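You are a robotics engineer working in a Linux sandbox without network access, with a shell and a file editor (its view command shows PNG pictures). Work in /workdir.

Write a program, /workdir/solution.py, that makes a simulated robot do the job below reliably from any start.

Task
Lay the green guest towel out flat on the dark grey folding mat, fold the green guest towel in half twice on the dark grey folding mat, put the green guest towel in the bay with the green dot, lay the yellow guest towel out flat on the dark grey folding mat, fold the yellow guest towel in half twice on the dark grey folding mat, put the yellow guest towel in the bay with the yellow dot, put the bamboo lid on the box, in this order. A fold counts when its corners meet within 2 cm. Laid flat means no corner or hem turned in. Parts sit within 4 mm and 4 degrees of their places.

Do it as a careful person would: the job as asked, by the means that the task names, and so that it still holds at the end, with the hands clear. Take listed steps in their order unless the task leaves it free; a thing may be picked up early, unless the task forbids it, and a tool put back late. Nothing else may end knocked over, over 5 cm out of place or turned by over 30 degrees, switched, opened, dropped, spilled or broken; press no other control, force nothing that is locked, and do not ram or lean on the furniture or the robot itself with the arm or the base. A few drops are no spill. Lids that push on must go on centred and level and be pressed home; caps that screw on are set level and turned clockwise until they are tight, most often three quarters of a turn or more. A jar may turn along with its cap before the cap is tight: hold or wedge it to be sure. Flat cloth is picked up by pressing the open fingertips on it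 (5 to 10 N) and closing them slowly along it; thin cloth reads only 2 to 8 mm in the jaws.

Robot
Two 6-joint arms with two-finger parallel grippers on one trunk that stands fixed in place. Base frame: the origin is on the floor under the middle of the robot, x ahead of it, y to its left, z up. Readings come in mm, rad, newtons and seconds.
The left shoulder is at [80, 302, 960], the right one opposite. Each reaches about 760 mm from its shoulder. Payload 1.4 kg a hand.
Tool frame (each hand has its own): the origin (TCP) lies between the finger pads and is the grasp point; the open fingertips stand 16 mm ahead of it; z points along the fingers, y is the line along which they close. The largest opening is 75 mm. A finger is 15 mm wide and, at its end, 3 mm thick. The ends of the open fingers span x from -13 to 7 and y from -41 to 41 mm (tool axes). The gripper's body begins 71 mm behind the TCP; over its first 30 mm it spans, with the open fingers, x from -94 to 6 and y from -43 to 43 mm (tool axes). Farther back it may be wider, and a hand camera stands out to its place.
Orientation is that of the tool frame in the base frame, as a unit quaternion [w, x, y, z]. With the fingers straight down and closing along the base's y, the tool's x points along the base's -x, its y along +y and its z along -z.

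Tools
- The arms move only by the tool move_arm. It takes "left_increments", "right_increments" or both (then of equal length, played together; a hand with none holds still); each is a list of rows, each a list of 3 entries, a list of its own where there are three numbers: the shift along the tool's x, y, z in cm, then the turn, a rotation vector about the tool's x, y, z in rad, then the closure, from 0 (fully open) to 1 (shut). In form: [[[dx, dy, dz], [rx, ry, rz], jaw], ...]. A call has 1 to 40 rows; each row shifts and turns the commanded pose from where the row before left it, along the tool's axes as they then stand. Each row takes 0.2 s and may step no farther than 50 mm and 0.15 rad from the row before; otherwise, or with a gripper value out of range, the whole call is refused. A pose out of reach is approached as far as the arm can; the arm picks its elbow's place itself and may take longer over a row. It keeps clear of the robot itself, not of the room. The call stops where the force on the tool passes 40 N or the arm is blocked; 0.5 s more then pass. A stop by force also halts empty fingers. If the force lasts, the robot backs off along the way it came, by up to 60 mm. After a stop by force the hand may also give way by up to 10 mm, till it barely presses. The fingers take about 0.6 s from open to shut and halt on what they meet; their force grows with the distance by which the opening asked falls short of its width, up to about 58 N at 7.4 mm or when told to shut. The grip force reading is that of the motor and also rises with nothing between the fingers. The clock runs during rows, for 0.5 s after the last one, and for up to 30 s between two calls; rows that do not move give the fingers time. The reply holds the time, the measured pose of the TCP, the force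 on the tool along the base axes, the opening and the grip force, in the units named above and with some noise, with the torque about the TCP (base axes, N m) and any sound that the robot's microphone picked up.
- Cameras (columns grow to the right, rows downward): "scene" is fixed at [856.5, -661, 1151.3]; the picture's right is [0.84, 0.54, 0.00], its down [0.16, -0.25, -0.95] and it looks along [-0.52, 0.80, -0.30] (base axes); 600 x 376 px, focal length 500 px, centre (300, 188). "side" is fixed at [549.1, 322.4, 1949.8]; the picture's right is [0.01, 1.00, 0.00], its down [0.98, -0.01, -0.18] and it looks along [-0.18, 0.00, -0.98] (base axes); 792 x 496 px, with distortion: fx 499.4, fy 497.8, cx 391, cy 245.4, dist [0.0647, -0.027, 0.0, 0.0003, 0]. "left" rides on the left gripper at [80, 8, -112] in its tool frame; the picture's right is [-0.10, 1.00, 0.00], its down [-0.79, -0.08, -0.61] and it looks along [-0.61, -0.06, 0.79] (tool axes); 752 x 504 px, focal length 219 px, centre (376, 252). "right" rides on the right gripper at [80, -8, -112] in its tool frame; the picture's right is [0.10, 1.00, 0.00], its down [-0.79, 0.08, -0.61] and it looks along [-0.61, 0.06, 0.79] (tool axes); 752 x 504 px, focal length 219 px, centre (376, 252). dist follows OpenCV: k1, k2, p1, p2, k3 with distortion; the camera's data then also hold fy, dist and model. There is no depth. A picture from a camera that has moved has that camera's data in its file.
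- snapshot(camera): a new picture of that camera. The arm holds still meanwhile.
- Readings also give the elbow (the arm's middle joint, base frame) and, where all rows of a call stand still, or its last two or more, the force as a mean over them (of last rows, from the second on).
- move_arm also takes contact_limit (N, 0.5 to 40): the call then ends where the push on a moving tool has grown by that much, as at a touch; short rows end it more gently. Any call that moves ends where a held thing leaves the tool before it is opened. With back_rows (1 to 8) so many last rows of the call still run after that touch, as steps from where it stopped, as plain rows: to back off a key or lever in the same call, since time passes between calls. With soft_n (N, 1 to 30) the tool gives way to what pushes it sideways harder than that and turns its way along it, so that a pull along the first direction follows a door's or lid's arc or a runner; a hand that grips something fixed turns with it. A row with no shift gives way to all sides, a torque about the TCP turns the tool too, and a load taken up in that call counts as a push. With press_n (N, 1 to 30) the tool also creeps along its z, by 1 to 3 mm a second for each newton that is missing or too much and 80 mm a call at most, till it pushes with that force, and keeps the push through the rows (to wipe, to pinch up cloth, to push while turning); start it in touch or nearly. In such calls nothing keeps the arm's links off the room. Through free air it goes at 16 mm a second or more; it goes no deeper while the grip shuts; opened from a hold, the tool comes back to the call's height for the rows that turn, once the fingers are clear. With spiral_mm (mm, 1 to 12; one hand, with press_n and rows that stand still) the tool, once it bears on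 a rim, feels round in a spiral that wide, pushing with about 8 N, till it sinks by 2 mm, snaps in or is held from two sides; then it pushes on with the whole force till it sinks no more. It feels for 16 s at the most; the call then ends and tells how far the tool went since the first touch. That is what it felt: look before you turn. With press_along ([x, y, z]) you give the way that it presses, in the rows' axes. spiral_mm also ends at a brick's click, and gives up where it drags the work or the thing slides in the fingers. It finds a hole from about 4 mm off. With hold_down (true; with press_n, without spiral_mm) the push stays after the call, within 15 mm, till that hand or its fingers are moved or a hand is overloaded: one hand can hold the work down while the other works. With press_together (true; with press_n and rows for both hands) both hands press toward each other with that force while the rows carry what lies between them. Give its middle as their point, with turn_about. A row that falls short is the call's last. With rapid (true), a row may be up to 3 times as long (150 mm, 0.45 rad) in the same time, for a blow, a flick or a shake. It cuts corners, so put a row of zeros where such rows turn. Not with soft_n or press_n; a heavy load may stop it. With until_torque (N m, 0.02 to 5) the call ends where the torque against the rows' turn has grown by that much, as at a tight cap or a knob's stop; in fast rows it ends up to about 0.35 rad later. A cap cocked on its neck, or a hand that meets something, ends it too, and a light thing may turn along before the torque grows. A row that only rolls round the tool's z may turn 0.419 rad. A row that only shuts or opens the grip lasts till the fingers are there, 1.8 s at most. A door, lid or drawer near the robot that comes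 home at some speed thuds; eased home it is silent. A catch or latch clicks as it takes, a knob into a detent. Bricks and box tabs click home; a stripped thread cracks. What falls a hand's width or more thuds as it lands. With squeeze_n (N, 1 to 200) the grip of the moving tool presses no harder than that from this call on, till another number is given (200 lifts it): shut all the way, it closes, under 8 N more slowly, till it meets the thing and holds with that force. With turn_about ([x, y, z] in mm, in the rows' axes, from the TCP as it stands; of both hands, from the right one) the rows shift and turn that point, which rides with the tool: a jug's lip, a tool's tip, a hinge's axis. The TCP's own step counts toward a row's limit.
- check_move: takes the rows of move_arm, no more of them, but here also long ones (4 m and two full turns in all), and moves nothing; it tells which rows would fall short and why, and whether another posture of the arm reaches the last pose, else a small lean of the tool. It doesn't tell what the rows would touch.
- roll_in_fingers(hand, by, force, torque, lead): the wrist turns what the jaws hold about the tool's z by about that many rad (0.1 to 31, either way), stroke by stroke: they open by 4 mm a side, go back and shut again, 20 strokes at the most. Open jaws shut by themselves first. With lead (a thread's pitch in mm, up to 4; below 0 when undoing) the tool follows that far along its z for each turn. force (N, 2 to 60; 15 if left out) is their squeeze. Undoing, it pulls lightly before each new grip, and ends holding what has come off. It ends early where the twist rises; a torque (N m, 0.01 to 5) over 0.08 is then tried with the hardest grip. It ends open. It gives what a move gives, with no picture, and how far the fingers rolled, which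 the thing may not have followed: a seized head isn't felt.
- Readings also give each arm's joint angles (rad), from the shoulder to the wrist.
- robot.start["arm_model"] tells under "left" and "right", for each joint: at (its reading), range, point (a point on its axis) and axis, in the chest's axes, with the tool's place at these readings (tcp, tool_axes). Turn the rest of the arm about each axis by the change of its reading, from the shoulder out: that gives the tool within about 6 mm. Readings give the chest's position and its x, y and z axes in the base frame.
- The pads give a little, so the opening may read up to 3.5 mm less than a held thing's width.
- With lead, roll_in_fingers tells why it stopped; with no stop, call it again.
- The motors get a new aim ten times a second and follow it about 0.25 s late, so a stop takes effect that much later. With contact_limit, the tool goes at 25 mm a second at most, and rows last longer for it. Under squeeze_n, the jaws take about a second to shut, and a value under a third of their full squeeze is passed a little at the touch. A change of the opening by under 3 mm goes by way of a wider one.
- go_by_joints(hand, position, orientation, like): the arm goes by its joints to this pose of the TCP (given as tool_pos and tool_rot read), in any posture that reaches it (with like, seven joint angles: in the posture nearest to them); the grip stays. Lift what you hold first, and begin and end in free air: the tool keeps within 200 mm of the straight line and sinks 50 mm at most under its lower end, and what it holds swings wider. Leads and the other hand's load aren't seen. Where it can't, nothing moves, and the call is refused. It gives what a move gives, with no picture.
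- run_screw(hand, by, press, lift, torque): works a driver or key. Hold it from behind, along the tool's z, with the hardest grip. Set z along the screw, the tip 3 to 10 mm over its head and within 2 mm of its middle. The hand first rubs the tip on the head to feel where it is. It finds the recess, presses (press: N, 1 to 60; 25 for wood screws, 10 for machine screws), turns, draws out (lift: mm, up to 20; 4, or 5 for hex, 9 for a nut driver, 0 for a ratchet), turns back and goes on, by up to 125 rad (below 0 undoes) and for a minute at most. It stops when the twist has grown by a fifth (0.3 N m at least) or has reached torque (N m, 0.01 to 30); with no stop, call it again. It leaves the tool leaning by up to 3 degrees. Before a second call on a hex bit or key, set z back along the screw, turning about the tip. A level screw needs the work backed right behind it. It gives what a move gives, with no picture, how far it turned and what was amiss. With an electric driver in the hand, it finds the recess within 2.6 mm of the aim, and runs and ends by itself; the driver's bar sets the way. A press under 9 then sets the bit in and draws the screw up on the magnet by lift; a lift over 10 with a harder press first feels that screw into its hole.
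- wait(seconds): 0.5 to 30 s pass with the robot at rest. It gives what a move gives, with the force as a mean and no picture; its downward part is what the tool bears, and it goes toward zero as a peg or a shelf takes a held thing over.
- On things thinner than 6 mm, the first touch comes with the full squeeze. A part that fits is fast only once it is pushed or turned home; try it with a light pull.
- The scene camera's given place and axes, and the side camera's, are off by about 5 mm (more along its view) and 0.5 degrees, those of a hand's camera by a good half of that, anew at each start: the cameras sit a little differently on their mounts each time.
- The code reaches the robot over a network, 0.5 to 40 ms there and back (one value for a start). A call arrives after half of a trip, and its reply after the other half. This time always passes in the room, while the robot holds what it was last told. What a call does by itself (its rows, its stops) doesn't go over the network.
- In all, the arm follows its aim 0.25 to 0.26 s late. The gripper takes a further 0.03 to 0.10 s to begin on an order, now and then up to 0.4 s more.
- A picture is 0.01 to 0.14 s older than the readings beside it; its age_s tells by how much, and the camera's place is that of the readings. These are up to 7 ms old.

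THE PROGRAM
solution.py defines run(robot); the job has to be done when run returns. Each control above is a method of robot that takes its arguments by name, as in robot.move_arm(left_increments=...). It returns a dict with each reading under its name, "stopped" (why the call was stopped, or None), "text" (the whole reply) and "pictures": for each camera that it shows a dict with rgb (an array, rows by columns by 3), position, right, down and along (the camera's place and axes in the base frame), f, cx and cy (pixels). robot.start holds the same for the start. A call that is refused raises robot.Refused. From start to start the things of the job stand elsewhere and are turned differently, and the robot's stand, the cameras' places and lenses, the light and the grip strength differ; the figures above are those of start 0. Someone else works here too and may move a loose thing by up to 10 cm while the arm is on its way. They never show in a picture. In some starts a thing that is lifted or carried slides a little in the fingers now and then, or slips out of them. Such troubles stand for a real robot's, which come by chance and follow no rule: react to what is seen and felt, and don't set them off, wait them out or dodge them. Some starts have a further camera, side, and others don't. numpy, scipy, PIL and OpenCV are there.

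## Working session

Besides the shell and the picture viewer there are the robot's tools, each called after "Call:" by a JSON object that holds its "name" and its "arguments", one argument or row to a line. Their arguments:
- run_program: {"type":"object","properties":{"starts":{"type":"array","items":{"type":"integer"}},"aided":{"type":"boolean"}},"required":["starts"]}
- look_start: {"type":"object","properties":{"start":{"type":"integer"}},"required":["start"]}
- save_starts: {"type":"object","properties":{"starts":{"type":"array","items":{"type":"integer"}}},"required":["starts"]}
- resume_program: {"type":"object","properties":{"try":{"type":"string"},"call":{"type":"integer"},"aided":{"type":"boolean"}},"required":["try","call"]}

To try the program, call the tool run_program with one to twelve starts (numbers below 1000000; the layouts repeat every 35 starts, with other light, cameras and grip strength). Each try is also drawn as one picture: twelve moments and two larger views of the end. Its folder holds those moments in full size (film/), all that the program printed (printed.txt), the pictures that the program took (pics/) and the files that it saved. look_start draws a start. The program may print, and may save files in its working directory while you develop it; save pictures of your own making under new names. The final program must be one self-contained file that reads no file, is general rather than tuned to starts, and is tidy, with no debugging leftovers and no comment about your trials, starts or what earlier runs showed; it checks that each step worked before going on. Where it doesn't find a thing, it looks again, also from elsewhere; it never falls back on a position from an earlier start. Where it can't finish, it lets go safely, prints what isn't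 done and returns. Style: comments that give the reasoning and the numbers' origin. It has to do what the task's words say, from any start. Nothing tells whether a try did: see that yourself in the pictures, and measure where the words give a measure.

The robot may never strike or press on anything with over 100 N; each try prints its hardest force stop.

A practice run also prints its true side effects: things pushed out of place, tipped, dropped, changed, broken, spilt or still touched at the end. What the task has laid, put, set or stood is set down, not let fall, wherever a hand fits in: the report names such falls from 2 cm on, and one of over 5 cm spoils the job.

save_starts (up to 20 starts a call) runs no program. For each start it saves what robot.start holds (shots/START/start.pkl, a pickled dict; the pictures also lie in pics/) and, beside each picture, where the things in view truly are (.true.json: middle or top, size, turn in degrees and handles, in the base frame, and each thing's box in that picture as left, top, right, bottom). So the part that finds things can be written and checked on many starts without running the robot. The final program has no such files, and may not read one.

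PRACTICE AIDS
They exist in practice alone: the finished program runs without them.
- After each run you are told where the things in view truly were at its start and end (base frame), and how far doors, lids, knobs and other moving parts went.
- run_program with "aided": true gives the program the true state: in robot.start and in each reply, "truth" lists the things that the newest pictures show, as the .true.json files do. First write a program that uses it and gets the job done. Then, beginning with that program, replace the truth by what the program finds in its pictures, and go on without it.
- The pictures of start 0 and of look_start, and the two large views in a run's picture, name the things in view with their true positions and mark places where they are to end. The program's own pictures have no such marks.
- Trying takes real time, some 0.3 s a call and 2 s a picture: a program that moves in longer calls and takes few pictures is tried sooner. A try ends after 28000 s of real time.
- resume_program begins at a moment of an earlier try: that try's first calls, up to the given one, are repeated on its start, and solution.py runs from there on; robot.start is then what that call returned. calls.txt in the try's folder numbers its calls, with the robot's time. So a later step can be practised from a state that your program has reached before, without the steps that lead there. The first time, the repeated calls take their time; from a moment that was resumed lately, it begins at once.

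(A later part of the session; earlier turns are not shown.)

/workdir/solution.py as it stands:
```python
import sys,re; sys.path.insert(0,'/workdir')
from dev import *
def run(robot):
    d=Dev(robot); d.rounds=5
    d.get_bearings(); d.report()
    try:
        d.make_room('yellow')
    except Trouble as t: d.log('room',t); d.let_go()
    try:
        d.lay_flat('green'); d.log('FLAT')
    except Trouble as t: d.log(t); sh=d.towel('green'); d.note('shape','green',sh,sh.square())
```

Call:
{"name": "run_program", "arguments": {
  "starts": [2,6,24,11,7,13],
  "aided": true
}}

```text
start 2: the program ran to its end; ended at 89 s after 60 calls; force stops 0; side effects: none; picture: runs/018_start2/film.png
truly, at the start (base frame, mm): green guest towel middle [463.0, 152.0, 756.0], its own corners [[463.0, 207.0, 743.0], [392.0, 158.0, 743.0], [470.0, 22.0, 747.0], [580.0, 229.0, 777.0]], 44% lying open; dark grey folding mat top [415.0, 5.0, 740.0], turned -90.0 degrees; bay with the green dot top [335.0, 365.0, 746.0], turned -90.0 degrees; yellow guest towel middle [385.0, -138.0, 754.0], its own corners [[426.0, -129.0, 743.0], [338.0, -201.0, 743.0], [366.0, -108.0, 772.0], [508.0, -44.0, 743.0]], 49% lying open; bay with the yellow dot top [505.0, 365.0, 746.0], turned -90.0 degrees; bamboo lid middle [404.0, -323.0, 758.0], turned -85.0 degrees; bamboo towel box middle [420.0, 365.0, 767.0], turned -90.0 degrees
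truly, at the end (base frame, mm): green guest towel middle [419.0, 45.0, 743.0], its own corners [[302.0, 178.0, 743.0], [288.0, -77.0, 743.0], [544.0, -88.0, 746.0], [552.0, 168.0, 743.0]], 99% lying open; dark grey folding mat top [415.0, 5.0, 740.0], turned -90.0 degrees; bay with the green dot top [335.0, 365.0, 746.0], turned -90.0 degrees; yellow guest towel middle [356.0, -217.0, 765.0], its own corners [[413.0, -164.0, 745.0], [436.0, -244.0, 756.0], [383.0, -131.0, 743.0], [297.0, -150.0, 774.0]], 34% lying open; bay with the yellow dot top [505.0, 365.0, 746.0], turned -90.0 degrees; bamboo lid middle [404.0, -323.0, 758.0], turned -85.0 degrees; bamboo towel box middle [420.0, 365.0, 767.0], turned -90.0 degrees

start 6: the program ran to its end; ended at 117 s after 76 calls; force stops 0; side effects: none; picture: runs/018_start6/film.png
truly, at the start (base frame, mm): green guest towel middle [438.0, 87.0, 765.0], its own corners [[447.0, 121.0, 743.0], [368.0, 89.0, 743.0], [399.0, 117.0, 807.0], [568.0, 143.0, 760.0]], 27% lying open; dark grey folding mat top [415.0, -95.0, 740.0], turned -90.0 degrees; bay with the green dot top [335.0, 265.0, 746.0], turned -90.0 degrees; yellow guest towel middle [376.0, -215.0, 756.0], its own corners [[418.0, -196.0, 743.0], [344.0, -275.0, 744.0], [356.0, -152.0, 749.0], [475.0, -116.0, 743.0]], 41% lying open; bay with the yellow dot top [505.0, 265.0, 746.0], turned -90.0 degrees; bamboo lid middle [397.0, -463.0, 758.0], turned -95.0 degrees; bamboo towel box middle [420.0, 265.0, 767.0], turned -90.0 degrees
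truly, at the end (base frame, mm): green guest towel middle [447.0, 18.0, 743.0], its own corners [[315.0, -106.0, 743.0], [571.0, -114.0, 743.0], [581.0, 140.0, 747.0], [327.0, 150.0, 744.0]], 100% lying open; dark grey folding mat top [415.0, -95.0, 740.0], turned -90.0 degrees; bay with the green dot top [335.0, 265.0, 746.0], turned -90.0 degrees; yellow guest towel middle [320.0, -265.0, 758.0], its own corners [[381.0, -312.0, 749.0], [391.0, -248.0, 754.0], [385.0, -316.0, 753.0], [304.0, -332.0, 764.0]], 30% lying open; bay with the yellow dot top [505.0, 265.0, 746.0], turned -90.0 degrees; bamboo lid middle [397.0, -463.0, 758.0], turned -95.0 degrees; bamboo towel box middle [420.0, 265.0, 767.0], turned -90.0 degrees

start 24: the program crashed; ended at 144 s after 94 calls; force stops 0; side effects: towel green is still touched; picture: runs/018_start24/film.png
truly, at the start (base frame, mm): green guest towel middle [544.0, 17.0, 759.0], its own corners [[536.0, 76.0, 743.0], [471.0, 21.0, 743.0], [553.0, -100.0, 743.0], [643.0, 99.0, 779.0]], 40% lying open; dark grey folding mat top [465.0, -145.0, 740.0], turned -90.0 degrees; bay with the green dot top [385.0, 215.0, 746.0], turned -90.0 degrees; yellow guest towel middle [427.0, -282.0, 754.0], its own corners [[472.0, -280.0, 743.0], [375.0, -340.0, 743.0], [416.0, -246.0, 769.0], [556.0, -195.0, 743.0]], 49% lying open; bay with the yellow dot top [555.0, 215.0, 746.0], turned -90.0 degrees; bamboo lid middle [449.0, -477.0, 758.0], turned -86.0 degrees; bamboo towel box middle [470.0, 215.0, 767.0], turned -90.0 degrees
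truly, at the end (base frame, mm): green guest towel middle [380.0, -409.0, 939.0], its own corners [[441.0, -398.0, 820.0], [332.0, -420.0, 836.0], [400.0, -460.0, 922.0], [409.0, -423.0, 887.0]], 20% lying open; dark grey folding mat top [465.0, -145.0, 740.0], turned -90.0 degrees; bay with the green dot top [385.0, 215.0, 746.0], turned -90.0 degrees; yellow guest towel middle [397.0, -349.0, 757.0], its own corners [[493.0, -333.0, 743.0], [469.0, -365.0, 748.0], [470.0, -278.0, 743.0], [271.0, -324.0, 776.0]], 36% lying open; bay with the yellow dot top [555.0, 215.0, 746.0], turned -90.0 degrees; bamboo lid middle [449.0, -477.0, 758.0], turned -86.0 degrees; bamboo towel box middle [470.0, 215.0, 767.0], turned -90.0 degrees
Traceback (most recent call last):
  File "solution.py", line 10, in run
    d.lay_flat('green'); d.log('FLAT')
    ~~~~~~~~~~^^^^^^^^^
  File "src", line 1258, in lay_flat
    raise Trouble(f"the {colour} towel does not lie flat")
dev.Trouble: the green towel does not lie flat

During handling of the above exception, another exception occurred:

Traceback (most recent call last):
  File "solution.py", line 11, in run
    except Trouble as t: d.log(t); sh=d.towel('green'); d.note('shape','green',sh,sh.square())
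                                      ~~~~~~~^^^^^^^^^
  File "/workdir/dev.py", line 53, in towel
    s.viewids=[]; return super().towel(c)
                         ~~~~~~~~~~~~~^^^
  File "src", line 985, in towel
    raise Trouble(f"the {colour} towel was not found")
dev.Trouble: the green towel was not found

start 11: the program ran to its end; ended at 88 s after 59 calls; force stops 0; side effects: none; picture: runs/018_start11/film.png
truly, at the start (base frame, mm): green guest towel middle [378.0, 5.0, 757.0], its own corners [[380.0, 58.0, 743.0], [303.0, 19.0, 743.0], [376.0, -122.0, 747.0], [505.0, 75.0, 771.0]], 44% lying open; dark grey folding mat top [365.0, -145.0, 740.0], turned -90.0 degrees; bay with the green dot top [285.0, 215.0, 746.0], turned -90.0 degrees; yellow guest towel middle [383.0, -280.0, 755.0], its own corners [[421.0, -269.0, 743.0], [344.0, -345.0, 743.0], [360.0, -255.0, 774.0], [494.0, -174.0, 743.0]], 47% lying open; bay with the yellow dot top [455.0, 215.0, 746.0], turned -90.0 degrees; bamboo lid middle [365.0, -499.0, 758.0], turned -94.0 degrees; bamboo towel box middle [370.0, 215.0, 767.0], turned -90.0 degrees; blue t-shirt middle [677.0, -378.0, 780.0], its own corners (two of the hem, then the upper outer ends) [[688.0, -375.0, 789.0], [644.0, -516.0, 781.0], [689.0, -406.0, 840.0], [535.0, -281.0, 743.0]], the middle of its top edge [581.0, -366.0, 768.0], 15% lying open
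truly, at the end (base frame, mm): green guest towel middle [406.0, -61.0, 744.0], its own corners [[290.0, 70.0, 743.0], [280.0, -186.0, 743.0], [529.0, -186.0, 743.0], [539.0, 62.0, 743.0]], 96% lying open; dark grey folding mat top [365.0, -145.0, 740.0], turned -90.0 degrees; bay with the green dot top [285.0, 215.0, 746.0], turned -90.0 degrees; yellow guest towel middle [313.0, -345.0, 756.0], its own corners [[385.0, -317.0, 746.0], [351.0, -364.0, 742.0], [401.0, -291.0, 763.0], [194.0, -299.0, 766.0]], 34% lying open; bay with the yellow dot top [455.0, 215.0, 746.0], turned -90.0 degrees; bamboo lid middle [365.0, -499.0, 758.0], turned -94.0 degrees; bamboo towel box middle [370.0, 215.0, 767.0], turned -90.0 degrees

start 7: the program ran to its end; ended at 136 s after 92 calls; force stops 1, the hardest at 40 N; side effects: none; picture: runs/018_start7/film.png
truly, at the start (base frame, mm): green guest towel middle [491.0, 180.0, 768.0], its own corners [[491.0, 220.0, 743.0], [427.0, 162.0, 743.0], [431.0, 147.0, 817.0], [580.0, 274.0, 770.0]], 23% lying open; dark grey folding mat top [465.0, 5.0, 740.0], turned -90.0 degrees; bay with the green dot top [385.0, 365.0, 746.0], turned -90.0 degrees; yellow guest towel middle [474.0, -142.0, 754.0], its own corners [[521.0, -136.0, 743.0], [426.0, -203.0, 743.0], [452.0, -113.0, 772.0], [597.0, -50.0, 743.0]], 48% lying open; bay with the yellow dot top [555.0, 365.0, 746.0], turned -90.0 degrees; bamboo lid middle [461.0, -340.0, 758.0], turned -97.0 degrees; bamboo towel box middle [470.0, 365.0, 767.0], turned -90.0 degrees
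truly, at the end (base frame, mm): green guest towel middle [357.0, 64.0, 754.0], its own corners [[479.0, 18.0, 746.0], [294.0, -78.0, 743.0], [364.0, 114.0, 744.0], [402.0, 182.0, 743.0]], 47% lying open; dark grey folding mat top [465.0, 5.0, 740.0], turned -90.0 degrees; bay with the green dot top [385.0, 365.0, 746.0], turned -90.0 degrees; yellow guest towel middle [407.0, -197.0, 756.0], its own corners [[497.0, -235.0, 770.0], [452.0, -211.0, 742.0], [513.0, -179.0, 767.0], [296.0, -131.0, 766.0]], 37% lying open; bay with the yellow dot top [555.0, 365.0, 746.0], turned -90.0 degrees; bamboo lid middle [461.0, -340.0, 758.0], turned -97.0 degrees; bamboo towel box middle [470.0, 365.0, 767.0], turned -90.0 degrees

start 13: the program ran to its end; ended at 83 s after 50 calls; force stops 0; side effects: none; picture: runs/018_start13/film.png
truly, at the start (base frame, mm): green guest towel middle [478.0, 158.0, 757.0], its own corners [[480.0, 210.0, 743.0], [404.0, 170.0, 743.0], [477.0, 32.0, 747.0], [601.0, 229.0, 772.0]], 43% lying open; dark grey folding mat top [465.0, 5.0, 740.0], turned -90.0 degrees; bay with the green dot top [385.0, 365.0, 746.0], turned -90.0 degrees; yellow guest towel middle [425.0, -130.0, 756.0], its own corners [[469.0, -132.0, 743.0], [359.0, -173.0, 743.0], [411.0, -109.0, 771.0], [568.0, -73.0, 743.0]], 46% lying open; bay with the yellow dot top [555.0, 365.0, 746.0], turned -90.0 degrees; bamboo lid middle [450.0, -359.0, 758.0], turned -86.0 degrees; bamboo towel box middle [470.0, 365.0, 767.0], turned -90.0 degrees
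truly, at the end (base frame, mm): green guest towel middle [432.0, 54.0, 744.0], its own corners [[309.0, 178.0, 743.0], [315.0, -78.0, 743.0], [561.0, -66.0, 749.0], [555.0, 182.0, 743.0]], 96% lying open; dark grey folding mat top [465.0, 5.0, 740.0], turned -90.0 degrees; bay with the green dot top [385.0, 365.0, 746.0], turned -90.0 degrees; yellow guest towel middle [411.0, -219.0, 759.0], its own corners [[471.0, -176.0, 743.0], [485.0, -253.0, 745.0], [482.0, -138.0, 756.0], [279.0, -190.0, 755.0]], 34% lying open; bay with the yellow dot top [555.0, 365.0, 746.0], turned -90.0 degrees; bamboo lid middle [450.0, -359.0, 758.0], turned -86.0 degrees; bamboo towel box middle [470.0, 365.0, 767.0], turned -90.0 degrees
```

```bash
cd /workdir; for r in runs/018*; do echo == $r; cat $r/log.txt | cut -c1-230; done
```

```text
== runs/018_start11
[62/19.7] mat [7.0, 3.0] 0.0 work [40.0, 90.0] 0 towel box [-0.9, 1.6] 0.04 lid [-6.1, 5.5] -0.26 fits [236, 207, 79, 136, 179, 121, 71, 100, 152, 213]
[95/35.5]    pinch ('r', 4.4, 36.5)
[143/45.7] SHAPE 1 #32 green area 0.46 whole open 0.44 top 792
[143/45.7]    choice 0.55 c2:34 c3:22
[160/52.3] #36 L 8 [488, 44, 767] F [-0.2, 0.1, 8.2] w 36.8 0.0 R 8 [366, -99, 765] F [-8.5, -5.5, 22.5] w 35.2 0.0 stopped in row 2 (right hand): the held thing left the tool; the commanded pose is now the measured one
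[170/54.5]    pinch ('l', 3.2, 44.2) ('r', 3.6, 57.2)
[170/54.5]    trouble a move ended early: stopped in row 2 (right hand): the held thing left the tool; the commanded pose is now the measured one
[191/60.1] SHAPE 2 #43 green area 0.45 whole open 0.45 top 791
[191/60.1]    choice 0.5 c2:34 c3:29
[221/71.3]    pinch ('l', 3.9, 56.7) ('r', 4.2, 56.9)
[258/77.9]    taut 198.2 235.0
[295/87.7] SHAPE 3 #59 green area 1.00 whole open 0.96 top 755 sides [256, 251, 247, 247] diag 358 351
[295/87.7] FLAT
== runs/018_start13
[62/20.3] mat [3.0, -3.0] 0.0 work [-40.0, 45.0] 0 towel box [-0.2, 2.1] 0.1 lid [-0.2, 2.8] 0.45 fits [248, 245, 141, 129, 184, 204, 125, 138, 228, 252]
[108/40.1]    pinch ('r', 4.0, 59.4)
[162/50.1] SHAPE 1 #33 green area 0.45 whole open 0.43 top 793
[162/50.1]    choice 0.43 c2:34 c3:21
[213/64.8]    pinch ('l', 3.7, 53.0) ('r', 8.6, 9.8)
[244/71.2]    taut 198.27 235.0
[285/82.4] SHAPE 2 #50 green area 1.01 whole open 0.96 top 751 sides [255, 252, 248, 246] diag 354 354
[285/82.4] FLAT
== runs/018_start2
[60/19.7] mat [5.0, -7.0] 0.0 work [0.0, 45.0] 0 towel box [-0.5, 1.6] 0.05 lid [-6.0, 3.7] 0.43 fits [207, 202, 145, 131, 153, 186, 95, 80, 190, 183]
[96/36.4]    pinch ('r', 4.0, 55.3)
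[154/46.4] SHAPE 1 #35 green area 0.46 whole open 0.44 top 792
[154/46.4]    choice 0.47 c2:32 c3:19
[213/62.5]    pinch ('l', 4.0, 35.5) ('r', 7.8, 8.2)
[242/68.0]    taut 188.81 215.0
[286/78.5] SHAPE 2 #51 green area 0.96 whole open 0.92 top 766 sides [254, 247, 229, 247] diag 350 341
[314/89.2] SHAPE 3 #60 green area 1.04 whole open 0.99 top 748 sides [254, 254, 253, 248] diag 357 357
[314/89.2] FLAT
== runs/018_start24
[61/19.9] mat [-5.0, -1.0] 0.0 work [-40.0, 90.0] 0 towel box [-0.5, 1.1] -0.0 lid [-2.8, 4.2] -0.42 fits [218, 219, 87, 170, 186, 183, 94, 103, 205, 213]
[105/40.5]    pinch ('r', 4.1, 55.2)
[165/53.1] SHAPE 1 #35 green area 0.40 whole open 0.4 top 795
[165/53.1]    choice 0.11 c3:21 h2:81
[165/53.1]    choice 0.07 c3:21 h0:57
[165/53.1]    choice 0.05 c3:21 c1:38
[165/53.1]    choice 0.03 c3:21
[165/53.1]    choice 0.02 c2:40
[192/63.1]    pinch ('r', 4.3, 46.1)
[235/74.7] SHAPE 2 #46 green area 0.53 whole open 0.52 top 777
[235/74.7]    choice 0.11 c0:29 h1:68
[243/81.3] #47 L 26 [416, 31, 846] F [-2.7, 3.6, 0.0] w 55.1 0.0 R 26 [544, 19, 851] F [1.7, -0.2, 0.9] w 55.1 0.1 left hand out of reach, approached as far as the arm can: row 25 (row 25: the arm would meet the other arm; short b
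[245/82.3]    pinch ('l', 55.1, 0.0) ('r', 55.1, 0.0)
[245/82.3]    trouble a move ended early: out of reach
[247/84.0] #50 L 2 [416, 32, 850] F [0.8, -0.1, -0.8] w 55.1 0.1 R 2 [542, 20, 862] F [6.0, 4.1, 0.0] w 55.1 0.0 left hand out of reach, approached as far as the arm can: row 1 (row 1: the arm would meet the other arm; short by 12
[255/87.3] SHAPE 3 #54 green area 0.53 whole open 0.52 top 777
[255/87.3]    choice 0.14 c0:29 h1:68
[263/94.4] #55 L 26 [416, 32, 852] F [-0.8, -0.4, -0.1] w 54.8 0.0 R 26 [546, 25, 854] F [-1.1, -1.9, -0.4] w 55.1 0.0 left hand out of reach, approached as far as the arm can: row 25 (row 25: the arm would meet the other arm; sho
[265/95.3]    pinch ('l', 54.8, 0.0) ('r', 55.1, 0.0)
[265/95.3]    trouble a move ended early: out of reach
[267/97.1] #58 L 2 [415, 33, 854] F [-1.0, 2.1, -0.3] w 54.8 0.2 R 2 [545, 25, 863] F [5.7, 3.2, 0.3] w 55.1 0.1 left hand out of reach, approached as far as the arm can: row 1 (row 1: the arm would meet the other arm; short by 10
[275/100.4] SHAPE 4 #62 green area 0.53 whole open 0.52 top 777
[275/100.4]    choice 0.14 c3:42 c0:29
[324/112.8]    pinch ('l', 4.3, 54.5) ('r', 9.7, 49.3)
[360/117.4]    taut 167.12 195.0
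[436/133.7]    trouble the green towel was not found
[444/136.6] the green towel does not lie flat
== runs/018_start6
[60/19.3] mat [1.0, 1.0] 0.0 work [0.0, 90.0] 0 towel box [-0.8, 1.1] 0.04 lid [-5.9, 5.1] 0.28 fits [256, 261, 126, 155, 202, 197, 100, 157, 207, 270]
[97/35.3]    pinch ('r', 4.7, 52.0)
[156/47.7] SHAPE 1 #35 green area 0.24 whole open 0.27 top 815
[156/47.7]    choice 0.1 c3:25 h0:38
[157/47.7]    choice 0.04 c3:25
[190/58.9]    pinch ('l', 3.7, 51.8)
[244/72.8] SHAPE 2 #50 green area 0.50 PART open 0.5 top 773
[244/72.8]    choice 0.18 c1:30 c0:26
[301/89.3]    pinch ('l', 5.3, 40.7) ('r', 4.0, 44.4)
[332/94.9]    taut 198.24 221.24
[377/105.6] SHAPE 3 #67 green area 1.00 whole open 0.92 top 772 sides [259, 255, 222, 256] diag 348 354
[401/117.0] SHAPE 4 #76 green area 1.07 whole open 1.0 top 749 sides [259, 258, 256, 255] diag 366 361
[401/117.0] FLAT
== runs/018_start7
[63/20.3] mat [3.0, -7.0] 0.0 work [-40.0, 45.0] 0 towel box [-0.4, 1.5] -0.03 lid [-0.8, 3.1] -0.36 fits [251, 244, 147, 141, 188, 218, 121, 143, 228, 274]
[98/37.5]    pinch ('r', 4.0, 48.2)
[157/50.3] SHAPE 1 #38 green area 0.21 PART open 0.23 top 829
[157/50.3]    choice 0.02 c1:18 h0:38
[158/50.3]    choice 0.02 c0:27
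[214/60.8]    pinch ('l', 14.9, 50.2)
[288/73.8] SHAPE 2 #50 green area 0.26 whole open 0.26 top 816
[289/73.8]    choice 0.15 c3:40 c1:32
[334/84.6]    pinch ('l', 8.2, 49.5) ('r', 4.2, 51.1)
[385/91.5]    taut 216.89 247.51
[433/101.1] SHAPE 3 #67 green area 0.46 whole open 0.46 top 786
[433/101.1]    choice 0.2 c0:33 h1:65
[436/104.4] #68 L 11 [409, 76, 918] F [-0.6, 0.9, 0.4] w 60.9 0.1 R 11 [342, -32, 911] F [0.0, -0.8, 0.5] w 61.1 0.0 left hand out of reach, approached as far as the arm can: row 7 (row 7: the arm would meet the other arm; short b
[438/105.6]    pinch ('l', 55.0, 0.0) ('r', 55.0, 0.0)
[438/105.6]    trouble a move ended early: out of reach
[446/109.7] SHAPE 4 #74 green area 0.46 whole open 0.46 top 786
[446/109.7]    choice 0.25 c1:36 c0:33
[459/116.1] #78 L 8 [437, 30, 764] F [-1.0, 0.9, 8.3] w 35.1 0.1 R 8 [300, -43, 765] F [-6.1, -6.8, 22.6] w 35.5 0.1 stopped in row 2 (right hand): the force on the tool passed its limit at 40 N (the readings are from after the st
[487/121.9]    pinch ('l', 4.6, 51.3) ('r', 6.3, 13.4)
[487/121.9]    trouble a move ended early: stopped in row 2 (right hand): the force on the tool passed its limit at 40 N (the readings are from after the stop); the commanded pose is now the measured one
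[507/127.7] SHAPE 5 #85 green area 0.47 whole open 0.47 top 786
[507/127.7]    choice 0.27 c1:39 c0:35
[510/130.5] #86 L 8 [417, 49, 883] F [3.3, -1.8, 0.4] w 57.3 0.2 R 8 [303, -40, 877] F [-2.2, -1.9, -0.4] w 58.0 0.1 left hand out of reach, approached as far as the arm can: row 6 (row 6: the arm would meet the other arm; short b
[512/132.0]    pinch ('l', 55.2, 0.1) ('r', 54.8, 0.1)
[512/132.0]    trouble a move ended early: out of reach
[514/133.9] the green towel does not lie flat
[520/135.9] SHAPE 6 #92 green area 0.47 whole open 0.47 top 786
```

```bash
cd /workdir; ls -la . src; wc -l src/*.py dev.py solution.py; cat src/a_base.py
```

```text
.:
total 96
drwxr-xr-x  9 agent agent 4096 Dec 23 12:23 .
drwxr-xr-x 22 root  root  4096 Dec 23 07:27 ..
drwxr-xr-x  2 agent agent 4096 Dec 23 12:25 __pycache__
-rw-r--r--  1 agent agent 6205 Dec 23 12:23 dev.py
-rw-r--r--  1 agent agent 2209 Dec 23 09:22 errfit.py
-rw-r--r--  1 agent agent 2021 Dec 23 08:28 kin.py
-rw-r--r--  1 agent agent 5585 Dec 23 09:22 loc.py
-rw-r--r--  1 agent agent 1253 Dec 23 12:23 mock.py
-rw-r--r--  1 agent agent  786 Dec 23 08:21 mont.py
drwxr-xr-x  2 agent agent 4096 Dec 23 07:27 pics
drwxr-xr-x 30 agent agent 4096 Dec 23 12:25 runs
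drwxr-xr-x 57 agent agent 4096 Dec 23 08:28 shots
-rw-r--r--  1 agent agent  601 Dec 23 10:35 show.py
-rw-r--r--  1 agent agent  380 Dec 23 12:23 solution.py
drwxr-xr-x  2 agent agent 4096 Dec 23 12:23 src
drwxr-xr-x  3 agent agent 4096 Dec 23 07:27 start0
-rw-r--r--  1 agent agent  737 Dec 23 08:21 summ.py
-rw-r--r--  1 agent agent  666 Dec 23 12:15 t1.py
-rw-r--r--  1 agent agent 1286 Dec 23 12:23 t2.py
-rw-r--r--  1 agent agent  673 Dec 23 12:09 t_mat.py
drwxr-xr-x  2 agent agent 4096 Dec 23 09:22 view
-rw-r--r--  1 agent agent 1538 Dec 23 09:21 vis.py

src:
total 84
drwxr-xr-x 2 agent agent  4096 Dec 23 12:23 .
drwxr-xr-x 9 agent agent  4096 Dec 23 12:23 ..
-rw-r--r-- 1 agent agent  9019 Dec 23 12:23 a_base.py
-rw-r--r-- 1 agent agent 10442 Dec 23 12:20 b_cam.py
-rw-r--r-- 1 agent agent 11000 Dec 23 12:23 c_clear.py
-rw-r--r-- 1 agent agent  6485 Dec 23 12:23 d_find.py
-rw-r--r-- 1 agent agent  6628 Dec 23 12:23 e_cloth.py
-rw-r--r-- 1 agent agent  6442 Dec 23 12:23 f_look.py
-rw-r--r-- 1 agent agent 15293 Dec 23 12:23 g_flat.py
  211 src/a_base.py
  199 src/b_cam.py
  216 src/c_clear.py
  122 src/d_find.py
  118 src/e_cloth.py
  119 src/f_look.py
  281 src/g_flat.py
   81 dev.py
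   11 solution.py
 1358 total
import copy

import cv2
import numpy as np
from scipy import ndimage
from scipy.spatial.transform import Rotation

UP = np.array([0.0, 0.0, 1.0])
FINGERS_DOWN = np.diag([-1.0, 1.0, -1.0])
HANDS = ("left", "right")
COLOURS = ("green", "yellow")

TABLE = 740.0                   # height of the work top; the calibration absorbs what it is off by
MAT = (185.0, 255.0)            # half depth and half width of the folding mat
TOWEL = 250.0                   # side of a guest towel
TIP = 18.0                      # the TCP stands this far over a surface that the fingertips touch
OPEN = 75.0                     # largest opening of the jaws
PINCH_PUSH = 7.5                # N, the middle of the 5 to 10 N that picks up cloth
CASE = (173.0, 88.0)            # half length and half width of the box and of its lid
BAY = 85.0                      # from the middle of the box to that of a bay
BOX_FLOOR, BOX_TOP, LID_TOP = TABLE + 6, TABLE + 55, TABLE + 18


class Trouble(Exception):
    """A step could not be done; the text says which."""


def vec(*values):
    return np.array(values, float)


def at(point, z):
    """The point over (or under) this one at height z."""
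    return vec(point[0], point[1], z)


def unit(v):
    return v / max(np.linalg.norm(v), 1e-9)


def dist(a, b):
    """Distance in the plane of the table."""
    return float(np.hypot(a[0] - b[0], a[1] - b[1]))


def bearing(v):
    return float(np.arctan2(v[1], v[0]))


def heading(angle):
    return vec(np.cos(angle), np.sin(angle), 0)


def wrap(angle, period=2 * np.pi):
    return (angle + period / 2) % period - period / 2


def rot(rotvec):
    return cv2.Rodrigues(np.asarray(rotvec, float))[0]


def rotvec(matrix):
    return Rotation.from_matrix(matrix).as_rotvec()


def facing(yaw, lean=0.0):
    """Fingers down and the camera looking along yaw; with lean the fingers point that way as well."""
    return rot(UP * yaw) @ rot([0, -lean, 0]) @ FINGERS_DOWN


def nudged(p, R, change):
    """The pose after a small shift (change[:3]) and turn (change[3:]), both in base axes."""
    return p + change[:3], rot(change[3:]) @ R


# ---------------------------------------------------------------------------------------------
# Arms
# ---------------------------------------------------------------------------------------------

class Arm:
    """One arm: its reach, what it was last told, and how far its readings are from the truth.

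    Link lengths and joint ranges are those of robot.start["arm_model"].
    """

    UPPER, FORE, FORE_RISE, WRIST = 264.0, 252.2, 0.240, 74.0
    WRIST_TO_TCP = vec(44.0, 0, 166.3)
    CAMERA = vec(80.0, 0, -112.0)
    STIFFNESS = vec(80, 80, 80, 10, 10, 10) * 1000.0      # N mm per rad, from pressing on the table
    # Spread of the unknown errors: joint zeros, sag under the arm's weight, the arm's foot (which also
    # takes up the error of the first estimate of the mat), and the camera's mount.
    SPREAD = np.r_[[0.02, 0.03, 0.03, 0.04, 0.04, 0.04], [0.002, 0.002, 0.01, 0.01],
                   [12, 12, 4, 0.008, 0.008, 0.025], [2.5, 2.5, 2.5, 0.004, 0.004, 0.004]]

    def __init__(self, name, reply):
        self.name = name
        self.side = 1 if name == "left" else -1
        self.foot = vec(60, 300 * self.side, 919)
        self.information = np.diag(self.SPREAD ** -2)
        self.errors = np.zeros(len(self.SPREAD))
        self.read(reply)
        self.jaw = 1 - self.width / OPEN
        self.resync()

    def read(self, reply):
        w, x, y, z = reply[self.name + "_tool_rot"]
        self.reading = vec(*reply[self.name + "_tool_pos"]), Rotation.from_quat([x, y, z, w]).as_matrix()
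        self.width = reply[self.name + "_grip_width"]
        self.force = vec(*reply.get(self.name + "_mean force", reply[self.name + "_wrist_force"]))

    def resync(self):
        """Take the measured pose as the commanded one, as the robot does after a stop."""
        self.command = self.reading
        self.goal = self.pose
        self.push = 0.0
        self.trim = np.zeros(6)         # added to the commands to make up for the joints' friction

    def chain(self, p, R):
        """Joint points, joint axes, and the room (rad) left to the nearest joint limit; negative if out of reach."""
        wrist = p - R @ self.WRIST_TO_TCP
        out = unit(at(wrist - self.foot, 0))
        across = vec(-out[1], out[0], 0)
        z = R[:, 2]
        pitch = np.arctan2(-z[2], z @ out)
        ahead = out * np.cos(pitch) - UP * np.sin(pitch)
        over = out * np.sin(pitch) + UP * np.cos(pitch)
        shoulder = at(self.foot, 960) + 20 * out
        hinge = wrist - self.WRIST * ahead
        span = hinge - shoulder
        length = np.linalg.norm(span)
        cos_bend = (length ** 2 - self.UPPER ** 2 - self.FORE ** 2) / (2 * self.UPPER * self.FORE)
        bend = np.arccos(np.clip(cos_bend, -1, 1))
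        lean = np.arctan2(span @ out, span[2]) - np.arctan2(self.FORE * np.sin(bend),
                                                            self.UPPER + self.FORE * np.cos(bend))
        elbow = shoulder + self.UPPER * (out * np.sin(lean) + UP * np.cos(lean))
        flex = pitch - (lean + bend + self.FORE_RISE - np.pi / 2)
        roll = np.arctan2(R[:, 1] @ over, -R[:, 0] @ over)
        # The elbow is kept 0.3 rad short of straight, where the arm could no longer follow.
        room = min(bend - 0.3 - 4 * max(cos_bend - 1, 0), 2.8 - bend, 1.536 - abs(flex), 2.059 - abs(roll),
                   2.059 - lean, 1.536 - abs(np.arcsin(np.clip(z @ across, -1, 1))))
        points = np.array([self.foot, shoulder, elbow, hinge, wrist, wrist])
        return points, np.array([UP, across, across, across, over, z]), room

    def jacobian(self, p, R):
        points, axes, _ = self.chain(p, R)
        return np.vstack([np.cross(axes, p - points).T, axes.T]), points, axes

    def error_terms(self, p, R):
        """How each unknown error moves the tool (all but the last six) and its camera (all of them)."""
        J, points, axes = self.jacobian(p, R)
        # Rough link masses (kg): they only give the sag its shape, its size is fitted.
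        centres = np.array([points[1:3].mean(0), points[2:4].mean(0), points[3], (points[5] + p) / 2])
        weights = -9.81e-3 * np.outer([1.3, 1.0, 0.85, 0.7], UP)
        load = [np.cross(centres[j - 1:] - points[j], weights[j - 1:]).sum(0) @ axes[j] for j in range(1, 5)]
        foot = np.eye(6)
        foot[:3, 3:] = np.cross(np.eye(3), p - self.foot).T
        mount = np.kron(np.eye(2), R)
        mount[:3, 3:] = np.cross(R @ self.CAMERA, R.T).T
        return np.hstack([J, J[:, 1:5] * load, foot, mount])

    def tool_error(self, p, R):
        return self.error_terms(p, R)[:, :-6] @ self.errors[:-6]

    @property
    def pose(self):
        """Where the tool truly is."""
        return nudged(*self.reading, self.tool_error(*self.reading))

    def as_read(self, p, R):
        """What the readings say when the tool truly is at this pose."""
        rough = nudged(p, R, -self.tool_error(p, R))
        return nudged(p, R, -self.tool_error(*rough))

    def learn(self, terms, change, information):
        """Kalman update with one measured error of the camera's pose."""
        weight = np.linalg.inv(np.linalg.inv(information) + np.diag(vec(0.6, 0.6, 0.6, 0.002, 0.002, 0.002) ** 2))
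        self.information = self.information + terms.T @ weight @ terms
        self.errors = self.errors + np.linalg.solve(self.information,
                                                    terms.T @ weight @ (change - terms @ self.errors))

    def outward(self, p):
        return bearing(p[:2] - self.foot[:2])

    def leaned(self, p, R, room=0.1, most=1.4):
        """R, leaned outward as little as it takes to reach p."""
        axis = np.cross(heading(self.outward(p)), UP)
        error = self.tool_error(p, R)
        for angle in np.arange(0, most + 1e-6, 0.025):
            leaning = rot(axis * angle) @ R
            if self.chain(*nudged(p, leaning, -error))[2] >= room:
                return leaning
        raise Trouble(f"the {self.name} hand cannot reach {np.round(p)}")

    def nearer(self, p, lean):
        """p, drawn toward the shoulder until the hand reaches it with no more than this lean."""
        R = facing(self.outward(p), lean)
        while self.chain(p, R)[2] < 0.15 and dist(p, self.foot) > 300:
            p = p - 10 * heading(self.outward(p))
        return p

    def downward(self, p, yaw=None, lean=0.0):
        """facing(yaw, lean), by default away from the shoulder, and leaned further if p is out of reach."""
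        return self.leaned(p, facing(self.outward(p) if yaw is None else yaw, lean))

    def command_for(self, p, R, push):
        """The command that brings the tool to this pose and has it bear down there with push (N)."""
        p, R = nudged(*self.as_read(p, R), self.trim)
        if push:
            J = self.jacobian(p, R)[0]
            p, R = nudged(p, R, J @ (-push * J[2] / self.STIFFNESS))
        return p, R
```

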